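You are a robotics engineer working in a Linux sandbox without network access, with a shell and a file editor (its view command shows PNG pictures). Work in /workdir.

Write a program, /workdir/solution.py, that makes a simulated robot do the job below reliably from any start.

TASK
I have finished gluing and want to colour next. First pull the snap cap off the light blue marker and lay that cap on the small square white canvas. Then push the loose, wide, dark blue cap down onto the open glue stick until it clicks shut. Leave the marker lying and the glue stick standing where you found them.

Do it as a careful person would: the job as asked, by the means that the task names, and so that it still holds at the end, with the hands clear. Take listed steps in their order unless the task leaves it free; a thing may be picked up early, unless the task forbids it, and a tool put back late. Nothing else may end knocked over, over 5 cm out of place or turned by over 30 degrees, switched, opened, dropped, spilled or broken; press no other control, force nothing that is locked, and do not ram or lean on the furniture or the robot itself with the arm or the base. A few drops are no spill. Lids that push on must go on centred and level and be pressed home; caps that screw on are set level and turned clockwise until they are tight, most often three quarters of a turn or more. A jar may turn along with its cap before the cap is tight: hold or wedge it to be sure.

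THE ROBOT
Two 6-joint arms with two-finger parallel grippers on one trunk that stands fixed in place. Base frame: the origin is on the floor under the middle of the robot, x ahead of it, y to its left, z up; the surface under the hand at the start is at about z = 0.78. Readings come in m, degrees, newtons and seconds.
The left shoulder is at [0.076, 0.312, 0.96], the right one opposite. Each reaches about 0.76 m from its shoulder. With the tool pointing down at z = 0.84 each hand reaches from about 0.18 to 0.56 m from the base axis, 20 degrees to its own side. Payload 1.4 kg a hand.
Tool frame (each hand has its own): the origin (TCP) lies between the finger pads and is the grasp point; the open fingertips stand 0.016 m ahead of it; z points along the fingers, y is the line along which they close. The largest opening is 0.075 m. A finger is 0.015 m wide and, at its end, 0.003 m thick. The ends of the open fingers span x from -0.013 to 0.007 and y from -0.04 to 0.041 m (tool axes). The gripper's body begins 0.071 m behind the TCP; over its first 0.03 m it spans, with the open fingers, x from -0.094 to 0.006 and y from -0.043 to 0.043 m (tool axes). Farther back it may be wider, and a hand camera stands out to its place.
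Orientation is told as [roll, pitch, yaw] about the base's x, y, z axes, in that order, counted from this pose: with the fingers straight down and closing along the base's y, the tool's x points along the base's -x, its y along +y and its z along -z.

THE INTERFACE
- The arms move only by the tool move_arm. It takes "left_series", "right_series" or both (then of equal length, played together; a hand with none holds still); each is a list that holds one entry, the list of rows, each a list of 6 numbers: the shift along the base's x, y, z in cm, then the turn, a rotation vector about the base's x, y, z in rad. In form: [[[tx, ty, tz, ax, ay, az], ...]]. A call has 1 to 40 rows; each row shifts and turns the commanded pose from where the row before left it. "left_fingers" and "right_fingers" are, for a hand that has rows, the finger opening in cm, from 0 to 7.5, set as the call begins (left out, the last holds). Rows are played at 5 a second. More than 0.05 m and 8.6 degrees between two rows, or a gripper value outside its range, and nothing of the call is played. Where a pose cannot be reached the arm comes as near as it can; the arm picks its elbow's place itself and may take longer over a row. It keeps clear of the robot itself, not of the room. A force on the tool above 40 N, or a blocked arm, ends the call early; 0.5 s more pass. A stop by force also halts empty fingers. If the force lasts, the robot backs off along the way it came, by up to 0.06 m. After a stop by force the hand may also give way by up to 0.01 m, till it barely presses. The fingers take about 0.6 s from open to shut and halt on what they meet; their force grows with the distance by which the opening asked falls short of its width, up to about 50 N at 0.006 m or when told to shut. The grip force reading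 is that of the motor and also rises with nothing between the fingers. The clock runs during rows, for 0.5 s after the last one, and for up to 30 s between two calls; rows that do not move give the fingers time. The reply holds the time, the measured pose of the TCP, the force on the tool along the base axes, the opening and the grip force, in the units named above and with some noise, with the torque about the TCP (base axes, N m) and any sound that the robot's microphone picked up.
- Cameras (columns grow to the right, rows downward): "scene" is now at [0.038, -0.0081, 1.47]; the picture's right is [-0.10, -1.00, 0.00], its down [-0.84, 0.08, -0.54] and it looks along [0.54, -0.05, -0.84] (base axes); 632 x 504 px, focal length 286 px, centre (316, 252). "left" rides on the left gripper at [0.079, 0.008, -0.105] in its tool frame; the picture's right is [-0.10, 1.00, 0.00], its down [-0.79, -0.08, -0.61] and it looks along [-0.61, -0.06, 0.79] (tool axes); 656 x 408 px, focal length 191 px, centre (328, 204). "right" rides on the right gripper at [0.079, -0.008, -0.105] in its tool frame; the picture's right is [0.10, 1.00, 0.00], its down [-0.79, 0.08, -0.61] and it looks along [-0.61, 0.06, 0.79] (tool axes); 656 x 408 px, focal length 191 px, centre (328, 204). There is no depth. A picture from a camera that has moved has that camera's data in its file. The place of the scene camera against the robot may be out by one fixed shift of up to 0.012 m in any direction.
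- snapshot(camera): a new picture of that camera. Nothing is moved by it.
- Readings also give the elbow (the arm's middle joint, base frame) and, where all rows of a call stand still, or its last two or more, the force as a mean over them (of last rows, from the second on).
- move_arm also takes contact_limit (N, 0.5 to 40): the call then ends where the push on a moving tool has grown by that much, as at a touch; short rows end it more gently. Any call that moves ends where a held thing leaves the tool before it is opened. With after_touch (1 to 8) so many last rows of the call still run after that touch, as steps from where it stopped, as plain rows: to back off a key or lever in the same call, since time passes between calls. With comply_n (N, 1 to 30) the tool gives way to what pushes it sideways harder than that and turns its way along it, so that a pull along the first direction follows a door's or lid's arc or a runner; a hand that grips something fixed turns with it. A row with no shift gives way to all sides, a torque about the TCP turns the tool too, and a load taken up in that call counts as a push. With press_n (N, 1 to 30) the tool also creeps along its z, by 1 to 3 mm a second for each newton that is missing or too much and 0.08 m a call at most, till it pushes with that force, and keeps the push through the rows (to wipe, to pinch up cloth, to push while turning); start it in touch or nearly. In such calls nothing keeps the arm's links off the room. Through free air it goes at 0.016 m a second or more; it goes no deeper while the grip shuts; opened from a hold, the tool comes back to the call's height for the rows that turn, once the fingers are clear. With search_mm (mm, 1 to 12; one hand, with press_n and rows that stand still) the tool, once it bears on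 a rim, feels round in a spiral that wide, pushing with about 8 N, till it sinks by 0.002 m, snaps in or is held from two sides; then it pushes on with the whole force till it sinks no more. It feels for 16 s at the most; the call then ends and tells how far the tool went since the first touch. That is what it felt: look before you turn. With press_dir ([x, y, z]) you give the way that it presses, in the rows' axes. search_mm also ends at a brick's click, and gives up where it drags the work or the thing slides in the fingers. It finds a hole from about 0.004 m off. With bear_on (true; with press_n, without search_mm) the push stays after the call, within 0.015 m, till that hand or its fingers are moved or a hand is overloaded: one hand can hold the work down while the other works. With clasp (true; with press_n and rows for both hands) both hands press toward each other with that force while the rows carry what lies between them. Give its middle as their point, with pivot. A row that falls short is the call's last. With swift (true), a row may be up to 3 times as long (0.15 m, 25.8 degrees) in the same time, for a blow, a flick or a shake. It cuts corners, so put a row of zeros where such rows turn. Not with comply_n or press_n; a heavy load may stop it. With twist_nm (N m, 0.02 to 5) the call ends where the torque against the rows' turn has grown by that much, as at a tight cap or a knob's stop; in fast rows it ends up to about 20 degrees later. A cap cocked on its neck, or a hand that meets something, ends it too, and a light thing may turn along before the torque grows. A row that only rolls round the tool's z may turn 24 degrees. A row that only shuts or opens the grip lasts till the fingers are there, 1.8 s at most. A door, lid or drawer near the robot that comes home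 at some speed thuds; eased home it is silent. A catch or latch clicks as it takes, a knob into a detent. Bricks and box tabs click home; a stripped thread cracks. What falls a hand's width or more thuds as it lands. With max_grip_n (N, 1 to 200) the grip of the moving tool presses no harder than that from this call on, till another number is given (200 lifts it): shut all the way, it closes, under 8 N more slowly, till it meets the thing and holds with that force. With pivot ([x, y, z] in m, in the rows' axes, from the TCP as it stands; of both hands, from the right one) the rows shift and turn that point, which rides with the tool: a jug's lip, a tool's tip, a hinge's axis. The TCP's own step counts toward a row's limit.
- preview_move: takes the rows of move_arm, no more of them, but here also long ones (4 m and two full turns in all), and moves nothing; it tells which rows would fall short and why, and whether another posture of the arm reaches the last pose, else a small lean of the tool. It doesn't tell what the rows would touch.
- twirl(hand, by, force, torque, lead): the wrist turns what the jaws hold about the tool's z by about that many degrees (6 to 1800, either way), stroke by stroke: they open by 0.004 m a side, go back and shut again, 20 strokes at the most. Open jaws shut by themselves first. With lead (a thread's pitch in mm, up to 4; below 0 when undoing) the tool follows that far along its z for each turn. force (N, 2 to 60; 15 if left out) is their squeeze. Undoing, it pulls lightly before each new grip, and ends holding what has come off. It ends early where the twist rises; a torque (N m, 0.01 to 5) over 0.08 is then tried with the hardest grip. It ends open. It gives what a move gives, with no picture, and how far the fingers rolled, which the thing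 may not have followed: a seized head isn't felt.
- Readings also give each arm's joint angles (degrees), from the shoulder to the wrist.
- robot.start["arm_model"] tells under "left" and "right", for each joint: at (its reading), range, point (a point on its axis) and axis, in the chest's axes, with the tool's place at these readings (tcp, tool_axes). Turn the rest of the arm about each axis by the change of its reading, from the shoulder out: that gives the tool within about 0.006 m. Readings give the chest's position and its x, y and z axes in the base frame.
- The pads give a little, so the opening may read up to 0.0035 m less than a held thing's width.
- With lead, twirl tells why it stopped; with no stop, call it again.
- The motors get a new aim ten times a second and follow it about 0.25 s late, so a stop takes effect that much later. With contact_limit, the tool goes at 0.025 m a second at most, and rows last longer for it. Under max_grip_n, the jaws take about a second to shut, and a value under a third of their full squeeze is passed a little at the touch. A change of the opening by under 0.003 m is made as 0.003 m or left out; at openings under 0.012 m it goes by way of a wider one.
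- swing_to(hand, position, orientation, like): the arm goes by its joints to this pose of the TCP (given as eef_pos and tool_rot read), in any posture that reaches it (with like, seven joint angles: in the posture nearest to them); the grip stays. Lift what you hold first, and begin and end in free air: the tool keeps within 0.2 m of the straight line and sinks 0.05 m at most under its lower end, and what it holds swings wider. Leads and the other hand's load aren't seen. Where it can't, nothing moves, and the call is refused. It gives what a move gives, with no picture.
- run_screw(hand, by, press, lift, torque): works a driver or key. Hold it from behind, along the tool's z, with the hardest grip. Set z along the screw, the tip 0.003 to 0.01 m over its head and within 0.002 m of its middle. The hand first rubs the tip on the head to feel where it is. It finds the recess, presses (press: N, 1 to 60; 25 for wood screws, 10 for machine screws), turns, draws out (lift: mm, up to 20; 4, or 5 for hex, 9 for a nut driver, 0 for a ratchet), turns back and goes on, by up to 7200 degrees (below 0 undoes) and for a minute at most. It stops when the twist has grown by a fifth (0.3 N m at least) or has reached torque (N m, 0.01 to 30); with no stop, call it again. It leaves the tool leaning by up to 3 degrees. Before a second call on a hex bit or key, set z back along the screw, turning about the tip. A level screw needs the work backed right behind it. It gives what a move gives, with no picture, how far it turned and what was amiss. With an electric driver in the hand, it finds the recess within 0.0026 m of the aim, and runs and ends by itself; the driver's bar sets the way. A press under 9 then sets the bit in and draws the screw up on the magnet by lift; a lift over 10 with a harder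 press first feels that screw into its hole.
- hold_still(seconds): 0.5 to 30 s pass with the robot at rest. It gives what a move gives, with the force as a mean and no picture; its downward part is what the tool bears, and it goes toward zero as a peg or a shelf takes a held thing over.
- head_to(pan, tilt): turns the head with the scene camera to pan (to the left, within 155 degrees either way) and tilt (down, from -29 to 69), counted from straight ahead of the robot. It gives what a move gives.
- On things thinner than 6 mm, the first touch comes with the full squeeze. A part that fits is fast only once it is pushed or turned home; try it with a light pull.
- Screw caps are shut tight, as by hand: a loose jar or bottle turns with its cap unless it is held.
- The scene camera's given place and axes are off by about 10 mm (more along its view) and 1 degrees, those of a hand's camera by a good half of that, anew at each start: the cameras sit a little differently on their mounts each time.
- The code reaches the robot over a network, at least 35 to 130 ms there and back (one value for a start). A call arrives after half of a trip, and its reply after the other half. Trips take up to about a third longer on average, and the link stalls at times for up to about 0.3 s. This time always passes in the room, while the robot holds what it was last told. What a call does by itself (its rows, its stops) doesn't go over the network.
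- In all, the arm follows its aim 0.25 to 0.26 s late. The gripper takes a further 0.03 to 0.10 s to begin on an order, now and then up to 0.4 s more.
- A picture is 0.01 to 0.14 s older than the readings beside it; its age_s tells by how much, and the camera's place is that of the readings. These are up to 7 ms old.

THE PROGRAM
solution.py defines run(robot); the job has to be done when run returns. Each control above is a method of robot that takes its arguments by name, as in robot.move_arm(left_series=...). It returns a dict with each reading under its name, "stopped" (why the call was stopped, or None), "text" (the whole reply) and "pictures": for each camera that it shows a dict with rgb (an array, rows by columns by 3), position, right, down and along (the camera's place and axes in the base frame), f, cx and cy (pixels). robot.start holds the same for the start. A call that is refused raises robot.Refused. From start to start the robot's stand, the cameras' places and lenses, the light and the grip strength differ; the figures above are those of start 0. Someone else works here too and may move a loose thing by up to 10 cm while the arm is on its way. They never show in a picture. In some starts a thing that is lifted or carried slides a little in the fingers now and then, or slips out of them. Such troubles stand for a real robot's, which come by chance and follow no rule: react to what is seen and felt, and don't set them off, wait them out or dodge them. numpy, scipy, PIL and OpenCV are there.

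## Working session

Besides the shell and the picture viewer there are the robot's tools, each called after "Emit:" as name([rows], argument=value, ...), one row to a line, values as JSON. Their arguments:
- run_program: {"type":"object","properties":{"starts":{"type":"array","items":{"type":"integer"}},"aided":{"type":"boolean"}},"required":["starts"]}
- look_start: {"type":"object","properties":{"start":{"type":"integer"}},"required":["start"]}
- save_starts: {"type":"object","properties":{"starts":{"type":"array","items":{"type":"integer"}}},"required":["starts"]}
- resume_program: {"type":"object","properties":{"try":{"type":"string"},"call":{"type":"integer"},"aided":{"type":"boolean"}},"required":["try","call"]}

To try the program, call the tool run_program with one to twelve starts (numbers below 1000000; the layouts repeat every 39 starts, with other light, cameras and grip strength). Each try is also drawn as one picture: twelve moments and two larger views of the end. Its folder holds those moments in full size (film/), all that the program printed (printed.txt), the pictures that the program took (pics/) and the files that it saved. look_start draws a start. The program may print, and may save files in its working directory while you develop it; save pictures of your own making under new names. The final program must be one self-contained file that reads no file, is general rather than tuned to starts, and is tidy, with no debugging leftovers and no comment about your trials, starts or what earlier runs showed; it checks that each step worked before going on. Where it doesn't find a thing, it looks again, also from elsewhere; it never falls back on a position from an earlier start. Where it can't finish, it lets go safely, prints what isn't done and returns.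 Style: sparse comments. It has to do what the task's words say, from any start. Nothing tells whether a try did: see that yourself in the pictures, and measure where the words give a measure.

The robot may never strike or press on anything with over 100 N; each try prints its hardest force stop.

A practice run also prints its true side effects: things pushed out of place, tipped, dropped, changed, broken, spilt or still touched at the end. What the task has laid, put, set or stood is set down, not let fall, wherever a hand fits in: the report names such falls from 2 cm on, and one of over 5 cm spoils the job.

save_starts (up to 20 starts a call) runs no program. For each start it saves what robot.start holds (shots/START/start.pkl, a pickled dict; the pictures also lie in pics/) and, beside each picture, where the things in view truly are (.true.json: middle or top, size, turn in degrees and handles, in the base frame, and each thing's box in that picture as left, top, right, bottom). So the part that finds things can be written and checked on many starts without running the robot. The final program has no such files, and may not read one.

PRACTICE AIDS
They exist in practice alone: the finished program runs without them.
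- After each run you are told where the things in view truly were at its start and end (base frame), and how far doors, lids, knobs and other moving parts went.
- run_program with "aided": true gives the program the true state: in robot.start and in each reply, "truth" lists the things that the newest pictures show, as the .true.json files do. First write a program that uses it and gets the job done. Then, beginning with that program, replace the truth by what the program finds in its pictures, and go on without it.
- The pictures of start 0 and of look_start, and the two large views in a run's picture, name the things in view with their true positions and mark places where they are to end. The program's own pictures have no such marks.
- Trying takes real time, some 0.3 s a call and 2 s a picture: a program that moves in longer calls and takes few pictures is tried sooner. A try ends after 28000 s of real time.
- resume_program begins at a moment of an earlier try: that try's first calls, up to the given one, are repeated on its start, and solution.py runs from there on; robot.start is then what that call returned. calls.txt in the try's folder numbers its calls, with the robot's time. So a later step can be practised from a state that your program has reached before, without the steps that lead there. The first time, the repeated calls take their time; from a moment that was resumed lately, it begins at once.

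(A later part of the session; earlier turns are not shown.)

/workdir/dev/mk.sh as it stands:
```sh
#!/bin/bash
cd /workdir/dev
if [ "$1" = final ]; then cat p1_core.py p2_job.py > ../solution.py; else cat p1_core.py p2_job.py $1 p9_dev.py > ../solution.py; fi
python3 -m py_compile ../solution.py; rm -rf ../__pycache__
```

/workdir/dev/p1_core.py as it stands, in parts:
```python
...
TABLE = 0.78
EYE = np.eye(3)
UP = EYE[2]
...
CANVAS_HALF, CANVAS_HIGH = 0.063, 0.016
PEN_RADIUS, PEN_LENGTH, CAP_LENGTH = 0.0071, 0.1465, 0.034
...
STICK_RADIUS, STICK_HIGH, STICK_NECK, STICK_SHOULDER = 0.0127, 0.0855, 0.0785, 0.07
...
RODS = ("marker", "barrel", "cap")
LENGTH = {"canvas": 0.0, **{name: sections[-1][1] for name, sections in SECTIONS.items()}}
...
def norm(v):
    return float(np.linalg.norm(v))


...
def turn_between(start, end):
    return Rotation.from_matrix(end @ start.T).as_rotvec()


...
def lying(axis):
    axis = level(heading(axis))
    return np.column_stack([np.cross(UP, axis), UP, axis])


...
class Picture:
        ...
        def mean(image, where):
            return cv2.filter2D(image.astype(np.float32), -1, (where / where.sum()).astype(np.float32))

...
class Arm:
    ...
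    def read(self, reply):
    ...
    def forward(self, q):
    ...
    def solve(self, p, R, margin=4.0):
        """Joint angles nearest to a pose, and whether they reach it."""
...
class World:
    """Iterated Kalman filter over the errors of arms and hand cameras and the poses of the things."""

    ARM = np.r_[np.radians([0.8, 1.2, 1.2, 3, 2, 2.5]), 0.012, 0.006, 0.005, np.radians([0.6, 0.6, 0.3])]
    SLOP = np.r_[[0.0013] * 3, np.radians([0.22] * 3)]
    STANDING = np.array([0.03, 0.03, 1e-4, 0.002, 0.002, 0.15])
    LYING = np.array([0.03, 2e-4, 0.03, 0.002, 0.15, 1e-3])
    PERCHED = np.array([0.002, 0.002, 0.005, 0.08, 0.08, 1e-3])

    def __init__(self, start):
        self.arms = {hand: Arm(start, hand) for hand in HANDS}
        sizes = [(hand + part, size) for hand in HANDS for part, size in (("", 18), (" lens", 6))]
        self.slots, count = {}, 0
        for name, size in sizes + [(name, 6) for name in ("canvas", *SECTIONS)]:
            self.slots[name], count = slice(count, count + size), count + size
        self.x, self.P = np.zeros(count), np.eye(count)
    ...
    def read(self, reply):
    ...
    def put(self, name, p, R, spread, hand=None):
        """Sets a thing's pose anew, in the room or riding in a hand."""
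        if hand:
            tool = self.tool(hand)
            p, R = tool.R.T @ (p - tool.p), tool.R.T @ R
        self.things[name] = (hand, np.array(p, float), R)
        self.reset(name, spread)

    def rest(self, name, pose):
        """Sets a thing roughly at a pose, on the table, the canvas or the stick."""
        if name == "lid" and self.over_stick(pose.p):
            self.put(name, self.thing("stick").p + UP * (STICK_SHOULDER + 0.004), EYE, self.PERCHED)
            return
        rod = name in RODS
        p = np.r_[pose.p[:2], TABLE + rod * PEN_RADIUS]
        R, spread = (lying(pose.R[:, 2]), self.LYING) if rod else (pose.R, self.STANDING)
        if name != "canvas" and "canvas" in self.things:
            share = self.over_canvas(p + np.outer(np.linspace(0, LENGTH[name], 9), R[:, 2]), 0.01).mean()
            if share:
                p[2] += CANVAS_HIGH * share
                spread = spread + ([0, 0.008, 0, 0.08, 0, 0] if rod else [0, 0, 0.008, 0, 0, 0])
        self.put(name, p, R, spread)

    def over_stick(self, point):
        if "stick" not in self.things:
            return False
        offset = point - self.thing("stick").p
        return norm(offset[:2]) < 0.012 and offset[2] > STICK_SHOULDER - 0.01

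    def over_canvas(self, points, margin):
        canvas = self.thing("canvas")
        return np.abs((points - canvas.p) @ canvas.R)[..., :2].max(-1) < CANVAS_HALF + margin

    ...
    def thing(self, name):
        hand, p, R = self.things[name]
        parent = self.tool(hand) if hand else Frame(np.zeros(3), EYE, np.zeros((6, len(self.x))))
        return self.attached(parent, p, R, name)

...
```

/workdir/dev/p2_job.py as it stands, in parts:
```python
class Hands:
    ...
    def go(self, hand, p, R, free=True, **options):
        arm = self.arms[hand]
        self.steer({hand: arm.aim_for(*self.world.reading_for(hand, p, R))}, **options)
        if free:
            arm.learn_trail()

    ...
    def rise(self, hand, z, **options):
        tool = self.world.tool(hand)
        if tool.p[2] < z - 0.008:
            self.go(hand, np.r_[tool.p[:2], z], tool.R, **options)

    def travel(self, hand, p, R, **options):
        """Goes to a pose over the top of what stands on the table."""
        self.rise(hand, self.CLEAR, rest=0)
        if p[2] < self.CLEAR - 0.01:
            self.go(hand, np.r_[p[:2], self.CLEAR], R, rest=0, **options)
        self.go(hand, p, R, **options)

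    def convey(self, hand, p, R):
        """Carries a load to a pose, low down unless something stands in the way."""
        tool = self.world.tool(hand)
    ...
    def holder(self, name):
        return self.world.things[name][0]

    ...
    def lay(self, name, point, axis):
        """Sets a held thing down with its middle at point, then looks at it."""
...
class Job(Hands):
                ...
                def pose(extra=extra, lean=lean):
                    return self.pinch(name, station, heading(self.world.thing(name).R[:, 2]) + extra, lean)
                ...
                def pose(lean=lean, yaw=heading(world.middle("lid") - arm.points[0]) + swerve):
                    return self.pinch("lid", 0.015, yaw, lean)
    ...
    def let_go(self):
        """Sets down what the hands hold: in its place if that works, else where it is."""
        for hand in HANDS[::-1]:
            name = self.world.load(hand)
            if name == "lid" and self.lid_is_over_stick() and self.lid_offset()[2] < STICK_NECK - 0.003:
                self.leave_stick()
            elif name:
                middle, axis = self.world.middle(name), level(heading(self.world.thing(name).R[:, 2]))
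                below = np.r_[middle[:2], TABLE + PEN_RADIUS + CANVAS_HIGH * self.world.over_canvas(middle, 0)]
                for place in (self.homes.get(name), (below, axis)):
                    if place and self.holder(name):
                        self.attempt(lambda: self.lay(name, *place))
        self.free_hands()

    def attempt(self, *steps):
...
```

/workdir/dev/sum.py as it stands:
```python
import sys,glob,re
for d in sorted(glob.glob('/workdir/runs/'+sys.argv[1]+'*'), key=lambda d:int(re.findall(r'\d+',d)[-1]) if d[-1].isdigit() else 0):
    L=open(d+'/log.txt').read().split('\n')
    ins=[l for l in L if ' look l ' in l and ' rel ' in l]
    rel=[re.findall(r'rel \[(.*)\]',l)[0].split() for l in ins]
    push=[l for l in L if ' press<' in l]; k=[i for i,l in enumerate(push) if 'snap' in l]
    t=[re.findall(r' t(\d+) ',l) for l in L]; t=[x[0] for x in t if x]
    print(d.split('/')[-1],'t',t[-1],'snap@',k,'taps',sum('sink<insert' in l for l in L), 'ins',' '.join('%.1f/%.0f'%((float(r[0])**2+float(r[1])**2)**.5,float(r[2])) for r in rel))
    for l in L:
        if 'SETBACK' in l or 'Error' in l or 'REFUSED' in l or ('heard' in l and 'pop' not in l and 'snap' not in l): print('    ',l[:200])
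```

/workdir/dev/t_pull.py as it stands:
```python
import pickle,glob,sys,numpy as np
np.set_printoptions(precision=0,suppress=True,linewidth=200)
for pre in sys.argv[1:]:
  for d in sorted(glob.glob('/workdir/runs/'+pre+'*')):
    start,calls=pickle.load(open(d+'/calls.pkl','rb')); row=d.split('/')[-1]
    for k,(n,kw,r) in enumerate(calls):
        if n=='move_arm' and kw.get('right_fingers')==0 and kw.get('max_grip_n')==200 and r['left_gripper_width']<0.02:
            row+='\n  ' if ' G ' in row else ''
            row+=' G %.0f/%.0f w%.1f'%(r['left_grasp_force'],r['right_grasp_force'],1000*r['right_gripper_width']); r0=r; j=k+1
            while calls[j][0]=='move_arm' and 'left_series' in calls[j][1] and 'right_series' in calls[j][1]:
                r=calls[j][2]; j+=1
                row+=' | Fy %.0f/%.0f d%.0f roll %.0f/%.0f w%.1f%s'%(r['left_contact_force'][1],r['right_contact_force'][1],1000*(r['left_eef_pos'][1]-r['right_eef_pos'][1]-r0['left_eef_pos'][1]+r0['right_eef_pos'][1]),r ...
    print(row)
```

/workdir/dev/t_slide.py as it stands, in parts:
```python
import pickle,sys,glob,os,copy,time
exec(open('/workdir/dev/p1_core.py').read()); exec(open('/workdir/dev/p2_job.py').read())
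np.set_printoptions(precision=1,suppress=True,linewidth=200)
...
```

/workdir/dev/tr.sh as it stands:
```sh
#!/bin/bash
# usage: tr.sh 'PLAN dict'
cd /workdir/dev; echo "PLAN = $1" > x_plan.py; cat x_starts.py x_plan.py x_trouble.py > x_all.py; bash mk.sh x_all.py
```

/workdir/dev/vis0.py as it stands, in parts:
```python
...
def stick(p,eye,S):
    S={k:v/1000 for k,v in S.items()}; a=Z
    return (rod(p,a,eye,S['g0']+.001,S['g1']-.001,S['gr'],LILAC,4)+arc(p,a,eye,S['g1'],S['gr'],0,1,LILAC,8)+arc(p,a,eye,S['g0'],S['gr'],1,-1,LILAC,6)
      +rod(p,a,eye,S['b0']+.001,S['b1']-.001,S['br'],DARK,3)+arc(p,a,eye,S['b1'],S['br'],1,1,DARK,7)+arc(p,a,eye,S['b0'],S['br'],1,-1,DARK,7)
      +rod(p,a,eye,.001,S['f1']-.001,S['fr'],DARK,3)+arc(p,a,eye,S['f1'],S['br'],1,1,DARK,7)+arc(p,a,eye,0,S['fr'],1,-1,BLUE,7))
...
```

Emit:
run_program(starts=[0,1,2,3])

```text
start 0: the program ran to its end; ended at 449 s after 269 calls; force stops 0; side effects: none; picture: runs/021_start0/film.png
truly, at the start (base frame, m): marker middle [0.466, 0.25, 0.787], turned -90.0 degrees; glue stick middle [0.46, -0.02, 0.823], turned -90.0 degrees; glue stick cap middle [0.47, -0.1, 0.793], turned -90.0 degrees; small canvas middle [0.34, 0.12, 0.788], turned -90.0 degrees; ink bottle cap middle [0.568, 0.021, 0.829], turned -140.0 degrees; ink bottle middle [0.568, 0.021, 0.806], turned -140.0 degrees; marker cap middle [0.526, 0.25, 0.787], turned -90.0 degrees; burnisher middle [0.618, 0.555, 0.783], turned -3.0 degrees
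truly, at the end (base frame, m): marker middle [0.474, 0.249, 0.787], turned 90.0 degrees; glue stick middle [0.459, -0.021, 0.823], turned -90.0 degrees; marker cap middle [0.343, 0.124, 0.803], turned -132.0 degrees; small canvas middle [0.343, 0.122, 0.788], turned -89.0 degrees; glue stick cap middle [0.459, -0.021, 0.863], turned -82.0 degrees
truly, parts that move: press platen slides from 0 (shut) to 41 (open) mm: 0 at the start, 0 to 0 on the way, 0 at the end; screw handle turns from 0 (shut) to 360 (open) degrees: 0 at the start, 0 to 0 on the way, 0 at the end
Setback: the place for the barrel is out of reach
Setback: the cap isn't where it was
Done.

start 1: the program ran to its end; ended at 498 s after 288 calls; force stops 0; side effects: none; picture: runs/021_start1/film.png
truly, at the start (base frame, m): marker middle [0.566, 0.2, 0.787], turned -90.0 degrees; glue stick middle [0.56, -0.07, 0.823], turned -90.0 degrees; small canvas middle [0.44, 0.07, 0.788], turned -90.0 degrees; glue stick cap middle [0.57, -0.15, 0.793], turned -90.0 degrees
truly, at the end (base frame, m): marker middle [0.567, 0.204, 0.788], turned 91.0 degrees; glue stick middle [0.557, -0.071, 0.823], turned -90.0 degrees; marker cap middle [0.426, 0.071, 0.803], turned -55.0 degrees; small canvas middle [0.427, 0.069, 0.788], turned -92.0 degrees; glue stick cap middle [0.557, -0.071, 0.863], turned -82.0 degrees
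truly, parts that move: press platen slides from 0 (shut) to 41 (open) mm: 0 at the start, 0 to 0 on the way, 0 at the end; screw handle turns from 0 (shut) to 360 (open) degrees: 0 at the start, 0 to 0 on the way, 0 at the end
Setback: no room or reach to take the marker
Setback: the marker slipped out
Setback: the place for the barrel is out of reach
Setback: the cap slipped out
Done.

start 2: the program ran to its end; ended at 399 s after 239 calls; force stops 0; side effects: none; picture: runs/021_start2/film.png
truly, at the start (base frame, m): marker middle [0.466, 0.2, 0.787], turned -90.0 degrees; glue stick middle [0.46, -0.07, 0.823], turned -90.0 degrees; glue stick cap middle [0.47, -0.15, 0.793], turned -90.0 degrees; small canvas middle [0.34, 0.07, 0.788], turned -90.0 degrees; ink bottle cap middle [0.568, -0.029, 0.829], turned -140.0 degrees; ink bottle middle [0.568, -0.029, 0.806], turned -140.0 degrees; burnisher middle [0.618, 0.505, 0.783], turned -3.0 degrees; marker cap middle [0.526, 0.2, 0.787], turned -90.0 degrees; marker middle [0.663, -0.021, 0.787], turned -73.0 degrees
truly, at the end (base frame, m): marker middle [0.473, 0.206, 0.788], turned 91.0 degrees; glue stick middle [0.46, -0.07, 0.823], turned -90.0 degrees; marker cap middle [0.341, 0.076, 0.803], turned 0.0 degrees; small canvas middle [0.344, 0.077, 0.788], turned -90.0 degrees; glue stick cap middle [0.46, -0.07, 0.863], turned -80.0 degrees
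truly, parts that move: press platen slides from 0 (shut) to 41 (open) mm: 0 at the start, 0 to 0 on the way, 0 at the end; screw handle turns from 0 (shut) to 360 (open) degrees: 0 at the start, 0 to 0 on the way, 0 at the end
Setback: the place for the barrel is out of reach
Done.

start 3: the program ran to its end; ended at 513 s after 302 calls; force stops 0; side effects: none; picture: runs/021_start3/film.png
truly, at the start (base frame, m): marker middle [0.516, 0.2, 0.787], turned -90.0 degrees; glue stick middle [0.51, -0.07, 0.823], turned -90.0 degrees; small canvas middle [0.39, 0.07, 0.788], turned -90.0 degrees; glue stick cap middle [0.52, -0.15, 0.793], turned -90.0 degrees; ink bottle cap middle [0.618, -0.028, 0.829], turned -140.0 degrees; ink bottle middle [0.618, -0.028, 0.806], turned -140.0 degrees
truly, at the end (base frame, m): marker middle [0.521, 0.201, 0.787], turned 90.0 degrees; glue stick middle [0.507, -0.071, 0.823], turned -91.0 degrees; marker cap middle [0.39, 0.07, 0.803], turned -135.0 degrees; small canvas middle [0.39, 0.07, 0.788], turned -90.0 degrees; glue stick cap middle [0.507, -0.071, 0.863], turned -81.0 degrees
truly, parts that move: press platen slides from 0 (shut) to 41 (open) mm: 0 at the start, 0 to 0 on the way, 0 at the end; screw handle turns from 0 (shut) to 360 (open) degrees: 0 at the start, 0 to 0 on the way, 0 at the end
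Setback: the place for the barrel is out of reach
Setback: the cap isn't where it was
Setback: the fingers missed the cap
Done.
```

```bash
cd /workdir; for s in 0 3 1; do echo == $s; grep -B9 -A2 'SETBACK the \(cap\|fingers\)' runs/021_start$s/log.txt | cut -c1-220; echo; done; grep -B6 -A2 'marker slipped' runs/021_start1/log.txt | cut -c1-220
```

```text
== 0
165 t286 rise<lay<return_barrel<lay_cap l tcp [502.5 250.5 861.5] lag [-3  0 -7] Fz-2 w24.3  miss [ 0.3  0.9 -0.4] 0.5
166 look l barrel dtool [ 1.0 -0.2 -0.1] 0.1 barrel[489.8 250.0 793.1]
167 t289 rise<park<return_barrel<lay_ca l tcp [504.3 250.4 917.0] lag [-1  0 -6] Fz-2 w24.3  miss [0.8 0.2 2.0] 0.1
168 t293 park<return_barrel<lay_cap l tcp [238.0 364.6 993.4] lag [4 1 2] Fz1 w74.9 
169 t298 travel<approach<clasp<take<lay l tcp [342.5 266.3 913.9] lag [-1  1  1] Fz-2 w46.0  miss [-0.9 -0.3 -1.1] 1.1
170 t299 travel<approach<clasp<take<lay l tcp [345.2 266.2 888.9] lag [2 0 4] Fz2 w46.0  miss [ 1.8 -0.4  0.0] 0.4
171 look l barrel,cap dtool [ 1.1 -0.5  0.9] 0.2 barrel[488.9 249.5 790.8]
172 t303 approach<clasp<take<lay_cap l tcp [344.2 266.5 835.6] lag [ 2 -1  5] Fz1 w46.0  miss [ 0.4 -0.8  0.6] 0.6
173 look l barrel dtool [0.1 0.1 0.1] 0.0
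   !! SETBACK the cap isn't where it was
174 t306 rise<park<free_hands l tcp [345.6 266.1 915.5] lag [-1  0 -4] Fz-3 w46.0  miss [ 1.4 -0.5  0.5] 0.3
175 t311 park<free_hands l tcp [234.6 365.5 990.9] lag [0 1 0] Fz-2 w74.9 

== 3
160 t285 rise<lay<return_barrel<lay_cap l tcp [544.4 198.7 858.2] lag [ -3  -2 -11] Fz-2 w24.6  miss [ 0.4 -0.5 -1.8] 0.2
161 look l barrel dtool [ 1.0  0.1 -0.1] 0.0 barrel[533.2 199.1 792.0]
162 t288 rise<park<return_barrel<lay_ca l tcp [546.6 198.9 914.7] lag [  0  -2 -10] Fz-3 w24.6  miss [ 1.2  0.1 -0.3] 0.2
163 t292 park<return_barrel<lay_cap l tcp [232.6 357.7 991.0] lag [ 2 -2  1] Fz-3 w74.8 
164 t297 travel<approach<clasp<take<lay l tcp [391.7 213.4 915.8] lag [ 0 -1  2] Fz-1 w45.9  miss [-0.0 -0.9  0.8] 0.8
165 t298 travel<approach<clasp<take<lay l tcp [392.4 214.6 888.2] lag [ 2 -1  4] Fz1 w45.9  miss [ 0.7  0.3 -0.1] 0.3
166 look l barrel,cap dtool [ 1.3 -1.3  0.4] 0.2 barrel[531.8 199.0 791.1] cap[392.6 221.0 793.3]
167 t302 approach<clasp<take<lay_cap l tcp [393.2 213.3 835.1] lag [ 3 -4  4] Fz1 w45.9  miss [ 0.5 -1.8  0.7] 0.3
168 look l barrel dtool [0.1 0.2 0.5] 0.0
   !! SETBACK the cap isn't where it was
169 t305 rise<park<free_hands l tcp [395.4 212.5 915.9] lag [ 0 -3 -6] Fz-3 w45.9  miss [ 2.1 -1.0  0.9] 0.3
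170 t310 park<free_hands l tcp [232.6 359.4 988.4] lag [ 1 -1 -2] Fz-2 w74.8 
--
182 t329 approach<clasp<take<lay_cap l tcp [372.9 193.9 915.6] lag [-21 -16 106] Fz1 w45.9  left hand out of reach, approached as far as the arm can: row 8 (row 8: joint 6 at its end (1 is at the shoulder); short by 0.00
183 look l canvas,cap,lid,stick dtool [ 0.2  0.0 -0.2] 0.1
184 t331 approach<clasp<take<lay_cap l tcp [370.2 186.5 911.3] lag [-24 -23 110] Fz-1 w45.9  left hand out of reach, approached as far as the arm can: row 8 (row 8: joint 6 at its end (1 is at the shoulder); short by 0.0
185 t332 settle<approach<clasp<take<lay l tcp [370.2 185.0 910.8] lag [-24 -24 110] Fz0 w45.9  left hand out of reach, approached as far as the arm can: row 3 (row 3: joint 6 at its end (1 is at the shoulder); short by 0
186 t335 settle<approach<clasp<take<lay l tcp [368.7 177.5 907.3] lag [-26 -31 107] Fz0 w45.9  left hand out of reach, approached as far as the arm can: row 8 (row 8: joint 6 at its end (1 is at the shoulder); short by 0
187 t337 settle<approach<clasp<take<lay l tcp [367.3 172.2 904.6] lag [-28 -38 104] Fz-1 w45.9  left hand out of reach, approached as far as the arm can: row 8 (row 8: joint 6 at its end (1 is at the shoulder); short by 
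188 t339 settle<approach<clasp<take<lay l tcp [365.7 166.1 901.8] lag [-28 -43 101] Fz-1 w45.9  left hand out of reach, approached as far as the arm can: row 8 (row 8: joint 6 at its end (1 is at the shoulder); short by 
189 look l canvas,cap,lid,stick dtool [ 0.3 -0.8 -0.3] 0.3
190 t342 grip<clasp<take<lay_cap l tcp [366.0 165.2 900.9] lag [ 0  0 -1] Fz0 w0.0 
   !! SETBACK the fingers missed the cap
191 t343 relax<free_hands l tcp [365.9 164.6 901.3] lag [ 0  0 -3] Fz-2 w0.0 
192 t344 grip<free_hands l tcp [366.8 164.2 902.5] lag [ 0  0 -1] Fz-0 w45.6 

== 1
195 t360 approach<clasp<take<lay_cap l tcp [441.8 214.1 803.3] lag [ 0 -1  5] Fz1 w45.6  miss [-1.2  1.7 -0.9] 0.4
196 t362 settle<approach<clasp<take<lay l tcp [442.2 214.0 802.4] lag [0 0 3] Fz1 w45.6  miss [-0.7  1.6 -1.7] 0.2
197 t363 settle<approach<clasp<take<lay l tcp [443.1 213.4 803.9] lag [-2  1  2] Fz1 w45.6  miss [ 0.2  1.0 -0.2] 0.2
198 look l barrel dtool [ 0.1 -0.3  0.2] 0.0
199 t366 grip<clasp<take<lay_cap l tcp [443.9 213.5 804.5] lag [-1  1  2] Fz-0 w13.6 
200 t368 rise<lift<lay_cap l tcp [443.6 214.1 829.1] lag [-4  2 -7] Fz-2 w13.6  miss [-0.3  0.6 -0.9] 0.1
201 look l barrel,cap dtool [ 0.5 -0.6 -0.0] 0.1 cap@l[444.0 213.6 813.7]
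202 look l barrel,cap dtool [ 0.1 -0.0  0.0] 0.0 cap@l[444.1 212.8 814.2]
203 t371 rise<travel<survey<check_canva l tcp [443.2 213.0 914.0] lag [-3  1 -8] Fz-3 w13.6  miss [-1.0 -0.5 -1.0] 0.1
   !! SETBACK the cap slipped out
204 t374 travel<survey<check_canvas<lay l tcp [445.7 192.6 919.0] lag [  7 130  -5] Fz-1 w0.0 stopped in row 7 (left hand): the held thing left the tool; the commanded pose is now the measured one heard: thud stopped in 
205 t375 relax<free_hands l tcp [445.7 192.7 920.7] lag [-1  1 -1] Fz-1 w0.0 

100 look l marker,stick dtool [-0.1  0.0  0.1] 0.1 marker@l[455.0 119.6 792.1]
101 look r marker dtool [3.0 0.9 0.2] 1.2 marker@l[455.2 121.2 792.7]
   !! SETBACK no room or reach to take the marker
102 t191 rise<park<free_hands r tcp [458.5  57.7 918.3] lag [ 3 -2  7] Fz-2 w46.0  miss [0.4 1.2 3.3] 0.7
103 t197 park<free_hands r tcp [ 232.4 -341.8  988.5] lag [2 2 1] Fz0 w75.0 
104 look l marker,stick dtool [-0.1  0.1  0.1] 0.1 marker@l[453.6 123.9 787.1]
   !! SETBACK the marker slipped out
105 t200 rise<travel<convey<uncap l tcp [447.6 177.5 913.0] lag [ -6   1 -10] Fz-2 w0.0 stopped in row 5 (left hand): the held thing left the tool; the commanded pose is now the measured one heard: thud stopped in row 5 
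106 t201 relax<free_hands l tcp [445.9 177.9 913.6] lag [-2  0 -3] Fz-1 w0.0 
```

```bash
cd /workdir; python3 - <<'E'
s=open('dev/p1_core.py').read()
old=s[s.index('    def rest(self, name, pose):'):s.index('    def over_stick(self, point):')]
new='''    def rest(self, name, pose, within=0.03):
        """Sets a thing roughly at a pose, on the table, the canvas or the stick."""
        if name == "lid" and self.over_stick(pose.p):
            self.put(name, self.thing("stick").p + UP * (STICK_SHOULDER + 0.004), EYE, self.PERCHED)
            return
        rod = name in RODS
        p, R = np.r_[pose.p[:2], TABLE + rod * PEN_RADIUS], lying(pose.R[:, 2]) if rod else pose.R
        spread = np.array([within, 2e-4, within, 0.002, 0.15, 1e-3] if rod else [within, within, 1e-4, 0.002, 0.002, 0.15])
        if name != "canvas" and "canvas" in self.things:
            share = self.over_canvas(p + np.outer(np.linspace(0, LENGTH[name], 9), R[:, 2]), 0.01).mean()
            if share:
                p[2] += CANVAS_HIGH * share
                spread += [0, 0.008, 0, 0.08, 0, 0] if rod else [0, 0, 0.008, 0, 0, 0]
        self.put(name, p, R, spread)

'''
s=s.replace(old,new)
s=s.replace('''    STANDING = np.array([0.03, 0.03, 1e-4, 0.002, 0.002, 0.15])
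    LYING = np.array([0.03, 2e-4, 0.03, 0.002, 0.15, 1e-3])
''','')
open('dev/p1_core.py','w').write(s)
E
grep -n 'STANDING\|LYING' dev/p[129]_*e.py dev/p2_job.py dev/p9_dev.py; grep -n "rest(" dev/p1_core.py dev/p2_job.py
```

```text
dev/p1_core.py:452:    def rest(self, name, pose, within=0.03):
dev/p1_core.py:609:            self.rest(name, pose)
dev/p2_job.py:46:                self.world.rest(name, self.world.thing(name))
dev/p2_job.py:180:                    world.rest(name, pose)
```

```bash
cd /workdir; python3 - <<'E'
s=open('dev/p1_core.py').read(); v4=open('dev/p1_core.v4.py').read()
cut=lambda t:t[t.index('    def rest(self, name, pose'):t.index('    def over_stick(self, point):')]
s=s.replace(cut(s),cut(v4))
s=s.replace('''    PERCHED = ''','''    STANDING = np.array([0.03, 0.03, 1e-4, 0.002, 0.002, 0.15])
    LYING = np.array([0.03, 2e-4, 0.03, 0.002, 0.15, 1e-3])
    PERCHED = ''')
open('dev/p1_core.py','w').write(s)
s=open('dev/p2_job.py').read()
s=s.replace('''                    if place and self.holder(name):
                        self.attempt(lambda: self.lay(name, *place))
''','''                    if place and self.holder(name) and self.attempt(lambda: self.lay(name, *place)):
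                        self.world.rest(name, self.world.thing(name))
''')
s=s.replace('''        self.rise(hand, self.CLEAR, rest=0)
        if p[2] < self.CLEAR - 0.01:
''','''        self.rise(hand, self.CLEAR, rest=0)
        arm, tool = self.arms[hand], self.world.tool(hand)
        if norm(turn_between(tool.R, R)) > 2:
            # The shortest way round may run the wrist into its stop.
            self.go(hand, tool.p, arm.forward((arm.q + arm.solve(p, R)[0]) / 2)[1], rest=0)
        if p[2] < self.CLEAR - 0.01:
''')
open('dev/p2_job.py','w').write(s)
E
diff dev/p1_core.py dev/p1_core.v4.py; bash dev/tr.sh '{0:[("flip","marker","uncap",1)],3:[("flip","marker","uncap",1)]}'
```

```text
141,142c141
<             shares = np.linspace(-0.35, 0.35, 4) if slim else np.linspace(-0.8, 0.8, 14 if name == "lid" else 9)
<             for angle in middle + span * shares:
---
>             for angle in middle + span * (np.linspace(-0.35, 0.35, 4) if slim else np.linspace(-0.8, 0.8, 14 if name == "lid" else 9)):
595,596c594,597
<         """Of the poses that look the same, the one nearest to what is known, else to pointing ahead."""
<         known = self.thing(name).R if name in self.things else lying(EYE[0])
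---
>         """Of the poses that look the same, the one nearest to what is known."""
>         if name not in self.things:
>             return pose
>         known = self.thing(name)
598c599
<             quarters = round((heading(known[:, 0]) - heading(pose.R[:, 0])) / 90)
---
>             quarters = round((heading(known.R[:, 0]) - heading(pose.R[:, 0])) / 90)
600c601
<         if known[:, 2] @ pose.R[:, 2] < 0 and name in RODS:
---
>         if known.R[:, 2] @ pose.R[:, 2] < 0 and name in RODS:
684,685c685
<             perched = picture.candidates(camera, name, top, 0.03, top[2])
<             if perched and not picture.candidates(camera, "stick", foot, 0.03):
---
>             if picture.candidates(camera, name, top, 0.03, top[2]) and not picture.candidates(camera, "stick", foot, 0.03):
```

Emit:
run_program(starts=[0,3])

```text
start 0: the program ran to its end; ended at 453 s after 286 calls; force stops 0; side effects: none; picture: runs/022_start0/film.png
truly, at the start (base frame, m): marker middle [0.466, 0.25, 0.787], turned -90.0 degrees; glue stick middle [0.46, -0.02, 0.823], turned -90.0 degrees; glue stick cap middle [0.47, -0.1, 0.793], turned -90.0 degrees; small canvas middle [0.34, 0.12, 0.788], turned -90.0 degrees; ink bottle cap middle [0.568, 0.021, 0.829], turned -140.0 degrees; ink bottle middle [0.568, 0.021, 0.806], turned -140.0 degrees; marker cap middle [0.526, 0.25, 0.787], turned -90.0 degrees; burnisher middle [0.618, 0.555, 0.783], turned -3.0 degrees
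truly, at the end (base frame, m): marker middle [0.474, 0.249, 0.787], turned 91.0 degrees; glue stick middle [0.458, -0.022, 0.823], turned -90.0 degrees; marker cap middle [0.344, 0.12, 0.803], turned -131.0 degrees; small canvas middle [0.341, 0.12, 0.788], turned -90.0 degrees; glue stick cap middle [0.458, -0.022, 0.863], turned -82.0 degrees
truly, parts that move: press platen slides from 0 (shut) to 41 (open) mm: 0 at the start, 0 to 0 on the way, 0 at the end; screw handle turns from 0 (shut) to 360 (open) degrees: 0 at the start, 0 to 0 on the way, 0 at the end
Setback: the place for the barrel is out of reach
Done.

start 3: the program ran to its end; ended at 401 s after 241 calls; force stops 0; side effects: none; picture: runs/022_start3/film.png
truly, at the start (base frame, m): marker middle [0.516, 0.2, 0.787], turned -90.0 degrees; glue stick middle [0.51, -0.07, 0.823], turned -90.0 degrees; small canvas middle [0.39, 0.07, 0.788], turned -90.0 degrees; glue stick cap middle [0.52, -0.15, 0.793], turned -90.0 degrees; ink bottle cap middle [0.618, -0.028, 0.829], turned -140.0 degrees; ink bottle middle [0.618, -0.028, 0.806], turned -140.0 degrees
truly, at the end (base frame, m): marker middle [0.52, 0.201, 0.787], turned 91.0 degrees; glue stick middle [0.509, -0.07, 0.823], turned -90.0 degrees; marker cap middle [0.391, 0.071, 0.803], turned 3.0 degrees; small canvas middle [0.39, 0.07, 0.788], turned -90.0 degrees; glue stick cap middle [0.509, -0.07, 0.863], turned -80.0 degrees
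truly, parts that move: press platen slides from 0 (shut) to 41 (open) mm: 0 at the start, 0 to 0 on the way, 0 at the end; screw handle turns from 0 (shut) to 360 (open) degrees: 0 at the start, 0 to 0 on the way, 0 at the end
Setback: the place for the barrel is out of reach
Done.
```

```bash
cd /workdir; cp dev/p1_core.py dev/p1_core.v5.py; cp dev/p2_job.py dev/p2_job.v5.py; bash dev/mk.sh
```

```text
(no output)
```

Emit:
run_program(starts=[25,26,27,28,29,30,31,32,33,34,35,36])

```text
start 25: the program ran to its end; ended at 303 s after 219 calls; force stops 0; side effects: none; picture: runs/023_start25/film.png
truly, at the start (base frame, m): marker middle [0.516, 0.2, 0.787], turned -90.0 degrees; glue stick middle [0.51, -0.07, 0.823], turned -90.0 degrees; glue stick cap middle [0.52, -0.15, 0.793], turned -90.0 degrees; small canvas middle [0.39, 0.07, 0.788], turned -90.0 degrees; ink bottle cap middle [0.618, -0.029, 0.829], turned -140.0 degrees; ink bottle middle [0.618, -0.029, 0.806], turned -140.0 degrees
truly, at the end (base frame, m): marker middle [0.516, 0.196, 0.787], turned -90.0 degrees; glue stick middle [0.506, -0.072, 0.823], turned -90.0 degrees; marker cap middle [0.39, 0.071, 0.803], turned 179.0 degrees; small canvas middle [0.39, 0.07, 0.788], turned -90.0 degrees; glue stick cap middle [0.506, -0.072, 0.863], turned -81.0 degrees
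truly, parts that move: press platen slides from 0 (shut) to 41 (open) mm: 0 at the start, 0 to 0 on the way, 0 at the end; screw handle turns from 0 (shut) to 360 (open) degrees: 0 at the start, 0 to 0 on the way, 0 at the end
Done.

start 26: the program ran to its end; ended at 197 s after 124 calls; force stops 0; side effects: none; picture: runs/023_start26/film.png
truly, at the start (base frame, m): marker middle [0.466, 0.2, 0.787], turned -90.0 degrees; glue stick middle [0.46, -0.07, 0.823], turned -90.0 degrees; small canvas middle [0.34, 0.07, 0.788], turned -90.0 degrees; glue stick cap middle [0.47, -0.15, 0.793], turned -90.0 degrees; ink bottle cap middle [0.568, -0.029, 0.829], turned -140.0 degrees; ink bottle middle [0.568, -0.029, 0.806], turned -140.0 degrees; burnisher middle [0.618, 0.505, 0.783], turned -3.0 degrees; marker cap middle [0.526, 0.2, 0.787], turned -90.0 degrees
truly, at the end (base frame, m): marker middle [0.474, 0.196, 0.787], turned -91.0 degrees; glue stick middle [0.459, -0.071, 0.823], turned -90.0 degrees; marker cap middle [0.34, 0.07, 0.803], turned 180.0 degrees; small canvas middle [0.341, 0.07, 0.788], turned -90.0 degrees; glue stick cap middle [0.459, -0.071, 0.863], turned -80.0 degrees
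truly, parts that move: press platen slides from 0 (shut) to 41 (open) mm: 0 at the start, 0 to 0 on the way, 0 at the end; screw handle turns from 0 (shut) to 360 (open) degrees: 0 at the start, 0 to 0 on the way, 0 at the end
Done.

start 27: the program ran to its end; ended at 196 s after 118 calls; force stops 0; side effects: none; picture: runs/023_start27/film.png
truly, at the start (base frame, m): marker middle [0.516, 0.2, 0.787], turned -90.0 degrees; glue stick middle [0.51, -0.07, 0.823], turned -90.0 degrees; small canvas middle [0.39, 0.07, 0.788], turned -90.0 degrees; glue stick cap middle [0.52, -0.15, 0.793], turned -90.0 degrees; ink bottle cap middle [0.618, -0.029, 0.829], turned -140.0 degrees; ink bottle middle [0.618, -0.029, 0.806], turned -140.0 degrees
truly, at the end (base frame, m): marker middle [0.53, 0.193, 0.788], turned -92.0 degrees; glue stick middle [0.509, -0.07, 0.823], turned -90.0 degrees; marker cap middle [0.391, 0.072, 0.803], turned 179.0 degrees; small canvas middle [0.39, 0.07, 0.788], turned -90.0 degrees; glue stick cap middle [0.509, -0.07, 0.863], turned -81.0 degrees
truly, parts that move: press platen slides from 0 (shut) to 41 (open) mm: 0 at the start, 0 to 0 on the way, 0 at the end; screw handle turns from 0 (shut) to 360 (open) degrees: 0 at the start, 0 to 0 on the way, 0 at the end
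Done.

start 28: the program ran to its end; ended at 265 s after 166 calls; force stops 0; side effects: none; picture: runs/023_start28/film.png
truly, at the start (base frame, m): marker middle [0.466, 0.2, 0.787], turned -90.0 degrees; glue stick middle [0.46, -0.07, 0.823], turned -90.0 degrees; glue stick cap middle [0.47, -0.15, 0.793], turned -90.0 degrees; small canvas middle [0.34, 0.07, 0.788], turned -90.0 degrees; ink bottle cap middle [0.568, -0.029, 0.829], turned -140.0 degrees; ink bottle middle [0.568, -0.029, 0.806], turned -140.0 degrees; burnisher middle [0.618, 0.505, 0.783], turned -3.0 degrees; marker cap middle [0.526, 0.2, 0.787], turned -90.0 degrees
truly, at the end (base frame, m): marker middle [0.468, 0.195, 0.787], turned -92.0 degrees; glue stick middle [0.459, -0.071, 0.823], turned -90.0 degrees; marker cap middle [0.34, 0.071, 0.803], turned 180.0 degrees; small canvas middle [0.34, 0.07, 0.788], turned -90.0 degrees; glue stick cap middle [0.459, -0.071, 0.863], turned -80.0 degrees
truly, parts that move: press platen slides from 0 (shut) to 41 (open) mm: 0 at the start, 0 to 0 on the way, 0 at the end; screw handle turns from 0 (shut) to 360 (open) degrees: 0 at the start, 0 to 0 on the way, 0 at the end
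Done.

start 29: the program ran to its end; ended at 207 s after 127 calls; force stops 0; side effects: none; picture: runs/023_start29/film.png
truly, at the start (base frame, m): marker middle [0.516, 0.2, 0.787], turned -90.0 degrees; glue stick middle [0.51, -0.07, 0.823], turned -90.0 degrees; small canvas middle [0.39, 0.07, 0.788], turned -90.0 degrees; glue stick cap middle [0.52, -0.15, 0.793], turned -90.0 degrees; ink bottle cap middle [0.618, -0.028, 0.829], turned -140.0 degrees; ink bottle middle [0.618, -0.028, 0.806], turned -140.0 degrees
truly, at the end (base frame, m): marker middle [0.518, 0.197, 0.787], turned -90.0 degrees; glue stick middle [0.509, -0.07, 0.823], turned -90.0 degrees; marker cap middle [0.391, 0.07, 0.803], turned 177.0 degrees; small canvas middle [0.39, 0.07, 0.788], turned -90.0 degrees; glue stick cap middle [0.509, -0.07, 0.863], turned -81.0 degrees
truly, parts that move: press platen slides from 0 (shut) to 41 (open) mm: 0 at the start, 0 to 0 on the way, 0 at the end; screw handle turns from 0 (shut) to 360 (open) degrees: 0 at the start, 0 to 0 on the way, 0 at the end
Done.

start 30: the program ran to its end; ended at 214 s after 133 calls; force stops 0; side effects: none; picture: runs/023_start30/film.png
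truly, at the start (base frame, m): marker middle [0.516, 0.2, 0.787], turned -90.0 degrees; glue stick middle [0.51, -0.07, 0.823], turned -90.0 degrees; small canvas middle [0.39, 0.07, 0.788], turned -90.0 degrees; glue stick cap middle [0.52, -0.15, 0.793], turned -90.0 degrees; ink bottle cap middle [0.618, -0.029, 0.829], turned -140.0 degrees; ink bottle middle [0.618, -0.029, 0.806], turned -140.0 degrees
truly, at the end (base frame, m): marker middle [0.518, 0.197, 0.787], turned -91.0 degrees; glue stick middle [0.51, -0.07, 0.823], turned -90.0 degrees; marker cap middle [0.391, 0.071, 0.803], turned 180.0 degrees; small canvas middle [0.39, 0.07, 0.788], turned -90.0 degrees; glue stick cap middle [0.51, -0.07, 0.863], turned -81.0 degrees
truly, parts that move: press platen slides from 0 (shut) to 41 (open) mm: 0 at the start, 0 to 0 on the way, 0 at the end; screw handle turns from 0 (shut) to 360 (open) degrees: 0 at the start, 0 to 0 on the way, 0 at the end
Done.

start 31: the program ran to its end; ended at 201 s after 116 calls; force stops 0; side effects: none; picture: runs/023_start31/film.png
truly, at the start (base frame, m): marker middle [0.516, 0.2, 0.787], turned -90.0 degrees; glue stick middle [0.51, -0.07, 0.823], turned -90.0 degrees; small canvas middle [0.39, 0.07, 0.788], turned -90.0 degrees; glue stick cap middle [0.52, -0.15, 0.793], turned -90.0 degrees; ink bottle cap middle [0.618, -0.028, 0.829], turned -140.0 degrees; ink bottle middle [0.618, -0.028, 0.806], turned -140.0 degrees
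truly, at the end (base frame, m): marker middle [0.52, 0.2, 0.787], turned -90.0 degrees; glue stick middle [0.509, -0.07, 0.823], turned -90.0 degrees; marker cap middle [0.39, 0.071, 0.803], turned 179.0 degrees; small canvas middle [0.391, 0.07, 0.788], turned -90.0 degrees; glue stick cap middle [0.509, -0.07, 0.863], turned -81.0 degrees
truly, parts that move: press platen slides from 0 (shut) to 41 (open) mm: 0 at the start, 0 to 0 on the way, 0 at the end; screw handle turns from 0 (shut) to 360 (open) degrees: 0 at the start, 0 to 0 on the way, 0 at the end
Done.

start 32: the program ran to its end; ended at 197 s after 118 calls; force stops 0; side effects: none; picture: runs/023_start32/film.png
truly, at the start (base frame, m): marker middle [0.516, 0.2, 0.787], turned -90.0 degrees; glue stick middle [0.51, -0.07, 0.823], turned -90.0 degrees; glue stick cap middle [0.52, -0.15, 0.793], turned -90.0 degrees; small canvas middle [0.39, 0.07, 0.788], turned -90.0 degrees; ink bottle cap middle [0.618, -0.029, 0.829], turned -140.0 degrees; ink bottle middle [0.618, -0.029, 0.806], turned -140.0 degrees
truly, at the end (base frame, m): marker middle [0.518, 0.197, 0.787], turned -91.0 degrees; glue stick middle [0.508, -0.071, 0.823], turned -90.0 degrees; marker cap middle [0.391, 0.073, 0.803], turned 178.0 degrees; small canvas middle [0.39, 0.07, 0.788], turned -90.0 degrees; glue stick cap middle [0.508, -0.071, 0.863], turned -81.0 degrees
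truly, parts that move: press platen slides from 0 (shut) to 41 (open) mm: 0 at the start, 0 to 0 on the way, 0 at the end; screw handle turns from 0 (shut) to 360 (open) degrees: 0 at the start, 0 to 0 on the way, 0 at the end
Done.

start 33: the program ran to its end; ended at 186 s after 116 calls; force stops 0; side effects: none; picture: runs/023_start33/film.png
truly, at the start (base frame, m): marker middle [0.516, 0.2, 0.787], turned -90.0 degrees; glue stick middle [0.51, -0.07, 0.823], turned -90.0 degrees; glue stick cap middle [0.52, -0.15, 0.793], turned -90.0 degrees; small canvas middle [0.39, 0.07, 0.788], turned -90.0 degrees; ink bottle cap middle [0.618, -0.029, 0.829], turned -140.0 degrees; ink bottle middle [0.618, -0.029, 0.806], turned -140.0 degrees
truly, at the end (base frame, m): marker middle [0.518, 0.199, 0.787], turned -91.0 degrees; glue stick middle [0.509, -0.071, 0.823], turned -90.0 degrees; marker cap middle [0.389, 0.071, 0.803], turned 178.0 degrees; small canvas middle [0.39, 0.07, 0.788], turned -90.0 degrees; glue stick cap middle [0.509, -0.071, 0.863], turned -81.0 degrees
truly, parts that move: press platen slides from 0 (shut) to 41 (open) mm: 0 at the start, 0 to 0 on the way, 0 at the end; screw handle turns from 0 (shut) to 360 (open) degrees: 0 at the start, 0 to 0 on the way, 0 at the end
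Done.

start 34: the program ran to its end; ended at 188 s after 119 calls; force stops 0; side effects: none; picture: runs/023_start34/film.png
truly, at the start (base frame, m): marker middle [0.516, 0.2, 0.787], turned -90.0 degrees; glue stick middle [0.51, -0.07, 0.823], turned -90.0 degrees; glue stick cap middle [0.52, -0.15, 0.793], turned -90.0 degrees; small canvas middle [0.39, 0.07, 0.788], turned -90.0 degrees; ink bottle cap middle [0.618, -0.029, 0.829], turned -140.0 degrees; ink bottle middle [0.618, -0.029, 0.806], turned -140.0 degrees
truly, at the end (base frame, m): marker middle [0.518, 0.195, 0.787], turned -92.0 degrees; glue stick middle [0.509, -0.071, 0.823], turned -90.0 degrees; marker cap middle [0.39, 0.072, 0.803], turned 178.0 degrees; small canvas middle [0.391, 0.07, 0.788], turned -90.0 degrees; glue stick cap middle [0.509, -0.071, 0.863], turned -81.0 degrees
truly, parts that move: press platen slides from 0 (shut) to 41 (open) mm: 0 at the start, 0 to 0 on the way, 0 at the end; screw handle turns from 0 (shut) to 360 (open) degrees: 0 at the start, 0 to 0 on the way, 0 at the end
Done.

start 35: the program ran to its end; ended at 189 s after 116 calls; force stops 0; side effects: none; picture: runs/023_start35/film.png
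truly, at the start (base frame, m): marker middle [0.516, 0.2, 0.787], turned -90.0 degrees; glue stick middle [0.51, -0.07, 0.823], turned -90.0 degrees; glue stick cap middle [0.52, -0.15, 0.793], turned -90.0 degrees; small canvas middle [0.39, 0.07, 0.788], turned -90.0 degrees; ink bottle cap middle [0.618, -0.029, 0.829], turned -140.0 degrees; ink bottle middle [0.618, -0.029, 0.806], turned -140.0 degrees
truly, at the end (base frame, m): marker middle [0.518, 0.194, 0.787], turned -92.0 degrees; glue stick middle [0.509, -0.07, 0.823], turned -90.0 degrees; marker cap middle [0.39, 0.071, 0.803], turned 180.0 degrees; small canvas middle [0.39, 0.07, 0.788], turned -90.0 degrees; glue stick cap middle [0.509, -0.07, 0.863], turned -81.0 degrees
truly, parts that move: press platen slides from 0 (shut) to 41 (open) mm: 0 at the start, 0 to 0 on the way, 0 at the end; screw handle turns from 0 (shut) to 360 (open) degrees: 0 at the start, 0 to 0 on the way, 0 at the end
Done.

start 36: the program ran to its end; ended at 200 s after 124 calls; force stops 0; side effects: none; picture: runs/023_start36/film.png
truly, at the start (base frame, m): marker middle [0.516, 0.2, 0.787], turned -90.0 degrees; glue stick middle [0.51, -0.07, 0.823], turned -90.0 degrees; glue stick cap middle [0.52, -0.15, 0.793], turned -90.0 degrees; small canvas middle [0.39, 0.07, 0.788], turned -90.0 degrees; ink bottle cap middle [0.618, -0.029, 0.829], turned -140.0 degrees; ink bottle middle [0.618, -0.029, 0.806], turned -140.0 degrees
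truly, at the end (base frame, m): marker middle [0.518, 0.193, 0.787], turned -92.0 degrees; glue stick middle [0.509, -0.07, 0.823], turned -91.0 degrees; marker cap middle [0.39, 0.069, 0.803], turned 180.0 degrees; small canvas middle [0.39, 0.07, 0.788], turned -90.0 degrees; glue stick cap middle [0.509, -0.07, 0.863], turned -79.0 degrees
truly, parts that move: press platen slides from 0 (shut) to 41 (open) mm: 0 at the start, 0 to 0 on the way, 0 at the end; screw handle turns from 0 (shut) to 360 (open) degrees: 0 at the start, 0 to 0 on the way, 0 at the end
Done.
```

```bash
cd /workdir; python3 dev/sum.py 023; python3 dev/t_ends.py 023; python3 dev/t_pull.py 023
```

```text
023_start25 t 303 snap@ [5] taps 43 ins 0.8/105 0.9/90 0.1/85 0.9/85 1.2/83 0.6/80 1.6/81 1.3/81 1.3/79 0.8/82 0.5/83 1.1/80 1.1/80 1.6/79 1.4/81 0.9/74 2.1/70
023_start26 t 197 snap@ [5] taps 8 ins 1.3/103 0.8/91 1.1/82 0.7/81 0.1/72 1.7/70
023_start27 t 196 snap@ [5] taps 5 ins 0.8/104 1.0/91 1.3/85 0.8/73 2.7/70
023_start28 t 264 snap@ [5] taps 25 ins 1.4/104 1.4/88 1.3/83 0.6/82 1.3/86 0.1/81 1.5/82 2.1/76 1.7/85 0.6/72 1.3/70
023_start29 t 207 snap@ [5] taps 8 ins 1.4/105 1.0/90 2.0/79 0.9/80 1.0/73 2.6/70
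023_start30 t 214 snap@ [4] taps 11 ins 4.2/102 1.2/93 0.5/94 0.4/81 1.4/87 0.6/85 1.4/72 3.7/69
023_start31 t 201 snap@ [4] taps 5 ins 3.8/105 0.6/91 1.4/85 0.3/72 2.6/70
023_start32 t 197 snap@ [4] taps 5 ins 1.8/104 0.8/91 0.8/85 0.4/74 1.0/70
023_start33 t 186 snap@ [4] taps 7 ins 1.4/102 0.4/91 1.1/95 1.1/81 0.1/73 2.0/70
023_start34 t 188 snap@ [5] taps 5 ins 0.8/102 1.7/89 1.4/84 1.9/72 2.6/70
023_start35 t 189 snap@ [4] taps 3 ins 1.1/105 0.3/85 0.3/71 3.1/69
023_start36 t 200 snap@ [4] taps 8 ins 2.5/107 1.6/90 2.3/81 0.4/83 0.9/75 3.1/70
023_start25 ['42 px 41 mm dx 21', '0 px 0 mm dx 0']
023_start26 ['99 px 53 mm dx -7', '0 px 0 mm dx 0']
023_start27 ['70 px 58 mm dx -6', '0 px 0 mm dx 0']
023_start28 ['130 px 55 mm dx 1', '0 px 0 mm dx 0']
023_start29 ['32 px 35 mm dx 22', '0 px 0 mm dx 0']
023_start30 ['139 px 59 mm dx 7', '1 px 0 mm dx 6']
023_start31 ['101 px 58 mm dx -2', '0 px 0 mm dx 0']
023_start32 ['75 px 57 mm dx 5', '0 px 0 mm dx 0']
023_start33 ['109 px 57 mm dx 7', '0 px 0 mm dx 0']
023_start34 ['94 px 59 mm dx -1', '0 px 0 mm dx 0']
023_start35 ['150 px 59 mm dx -3', '0 px 0 mm dx 0']
023_start36 ['57 px 46 mm dx 19', '0 px 0 mm dx 0']
023_start25 G 55/55 w13.8 | Fy -9/10 d8 roll -4/-4 w13.8 | Fy -0/2 d76 roll -1/0 w13.8 pop
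023_start26 G 58/58 w13.7 | Fy -9/11 d7 roll -5/-4 w13.7 | Fy -1/4 d74 roll -1/0 w13.7 pop
023_start27 G 58/58 w13.9 | Fy -8/11 d7 roll -4/-3 w13.9 | Fy -0/3 d74 roll -1/0 w13.9 pop
023_start28 G 54/53 w13.8 | Fy -7/9 d8 roll -5/-4 w13.8 | Fy -1/3 d72 roll -1/-0 w14.1 pop
023_start29 G 50/51 w13.8 | Fy -8/9 d8 roll -4/-4 w13.8 | Fy -0/2 d72 roll -1/-1 w14.0 pop
023_start30 G 58/58 w14.0 | Fy -9/10 d7 roll -4/-4 w14.0 | Fy -1/2 d74 roll -1/-0 w14.3 pop
023_start31 G 60/60 w13.8 | Fy -9/10 d6 roll -4/-3 w13.8 | Fy 1/3 d74 roll -1/-0 w13.8 pop
023_start32 G 54/54 w13.9 | Fy -7/10 d8 roll -5/-4 w13.9 | Fy -0/3 d73 roll -1/-0 w13.9 pop
023_start33 G 51/51 w14.0 | Fy -7/10 d8 roll -5/-4 w14.0 | Fy -0/2 d76 roll -1/-0 w13.6 pop
023_start34 G 52/51 w14.0 | Fy -8/11 d8 roll -4/-4 w14.0 | Fy -0/1 d75 roll -1/0 w14.0 pop
023_start35 G 51/51 w13.8 | Fy -8/11 d6 roll -4/-4 w13.8 | Fy -1/4 d74 roll -1/0 w13.8 pop
023_start36 G 58/58 w13.7 | Fy -8/11 d9 roll -4/-4 w13.7 | Fy -1/4 d75 roll -1/0 w13.7 pop
```

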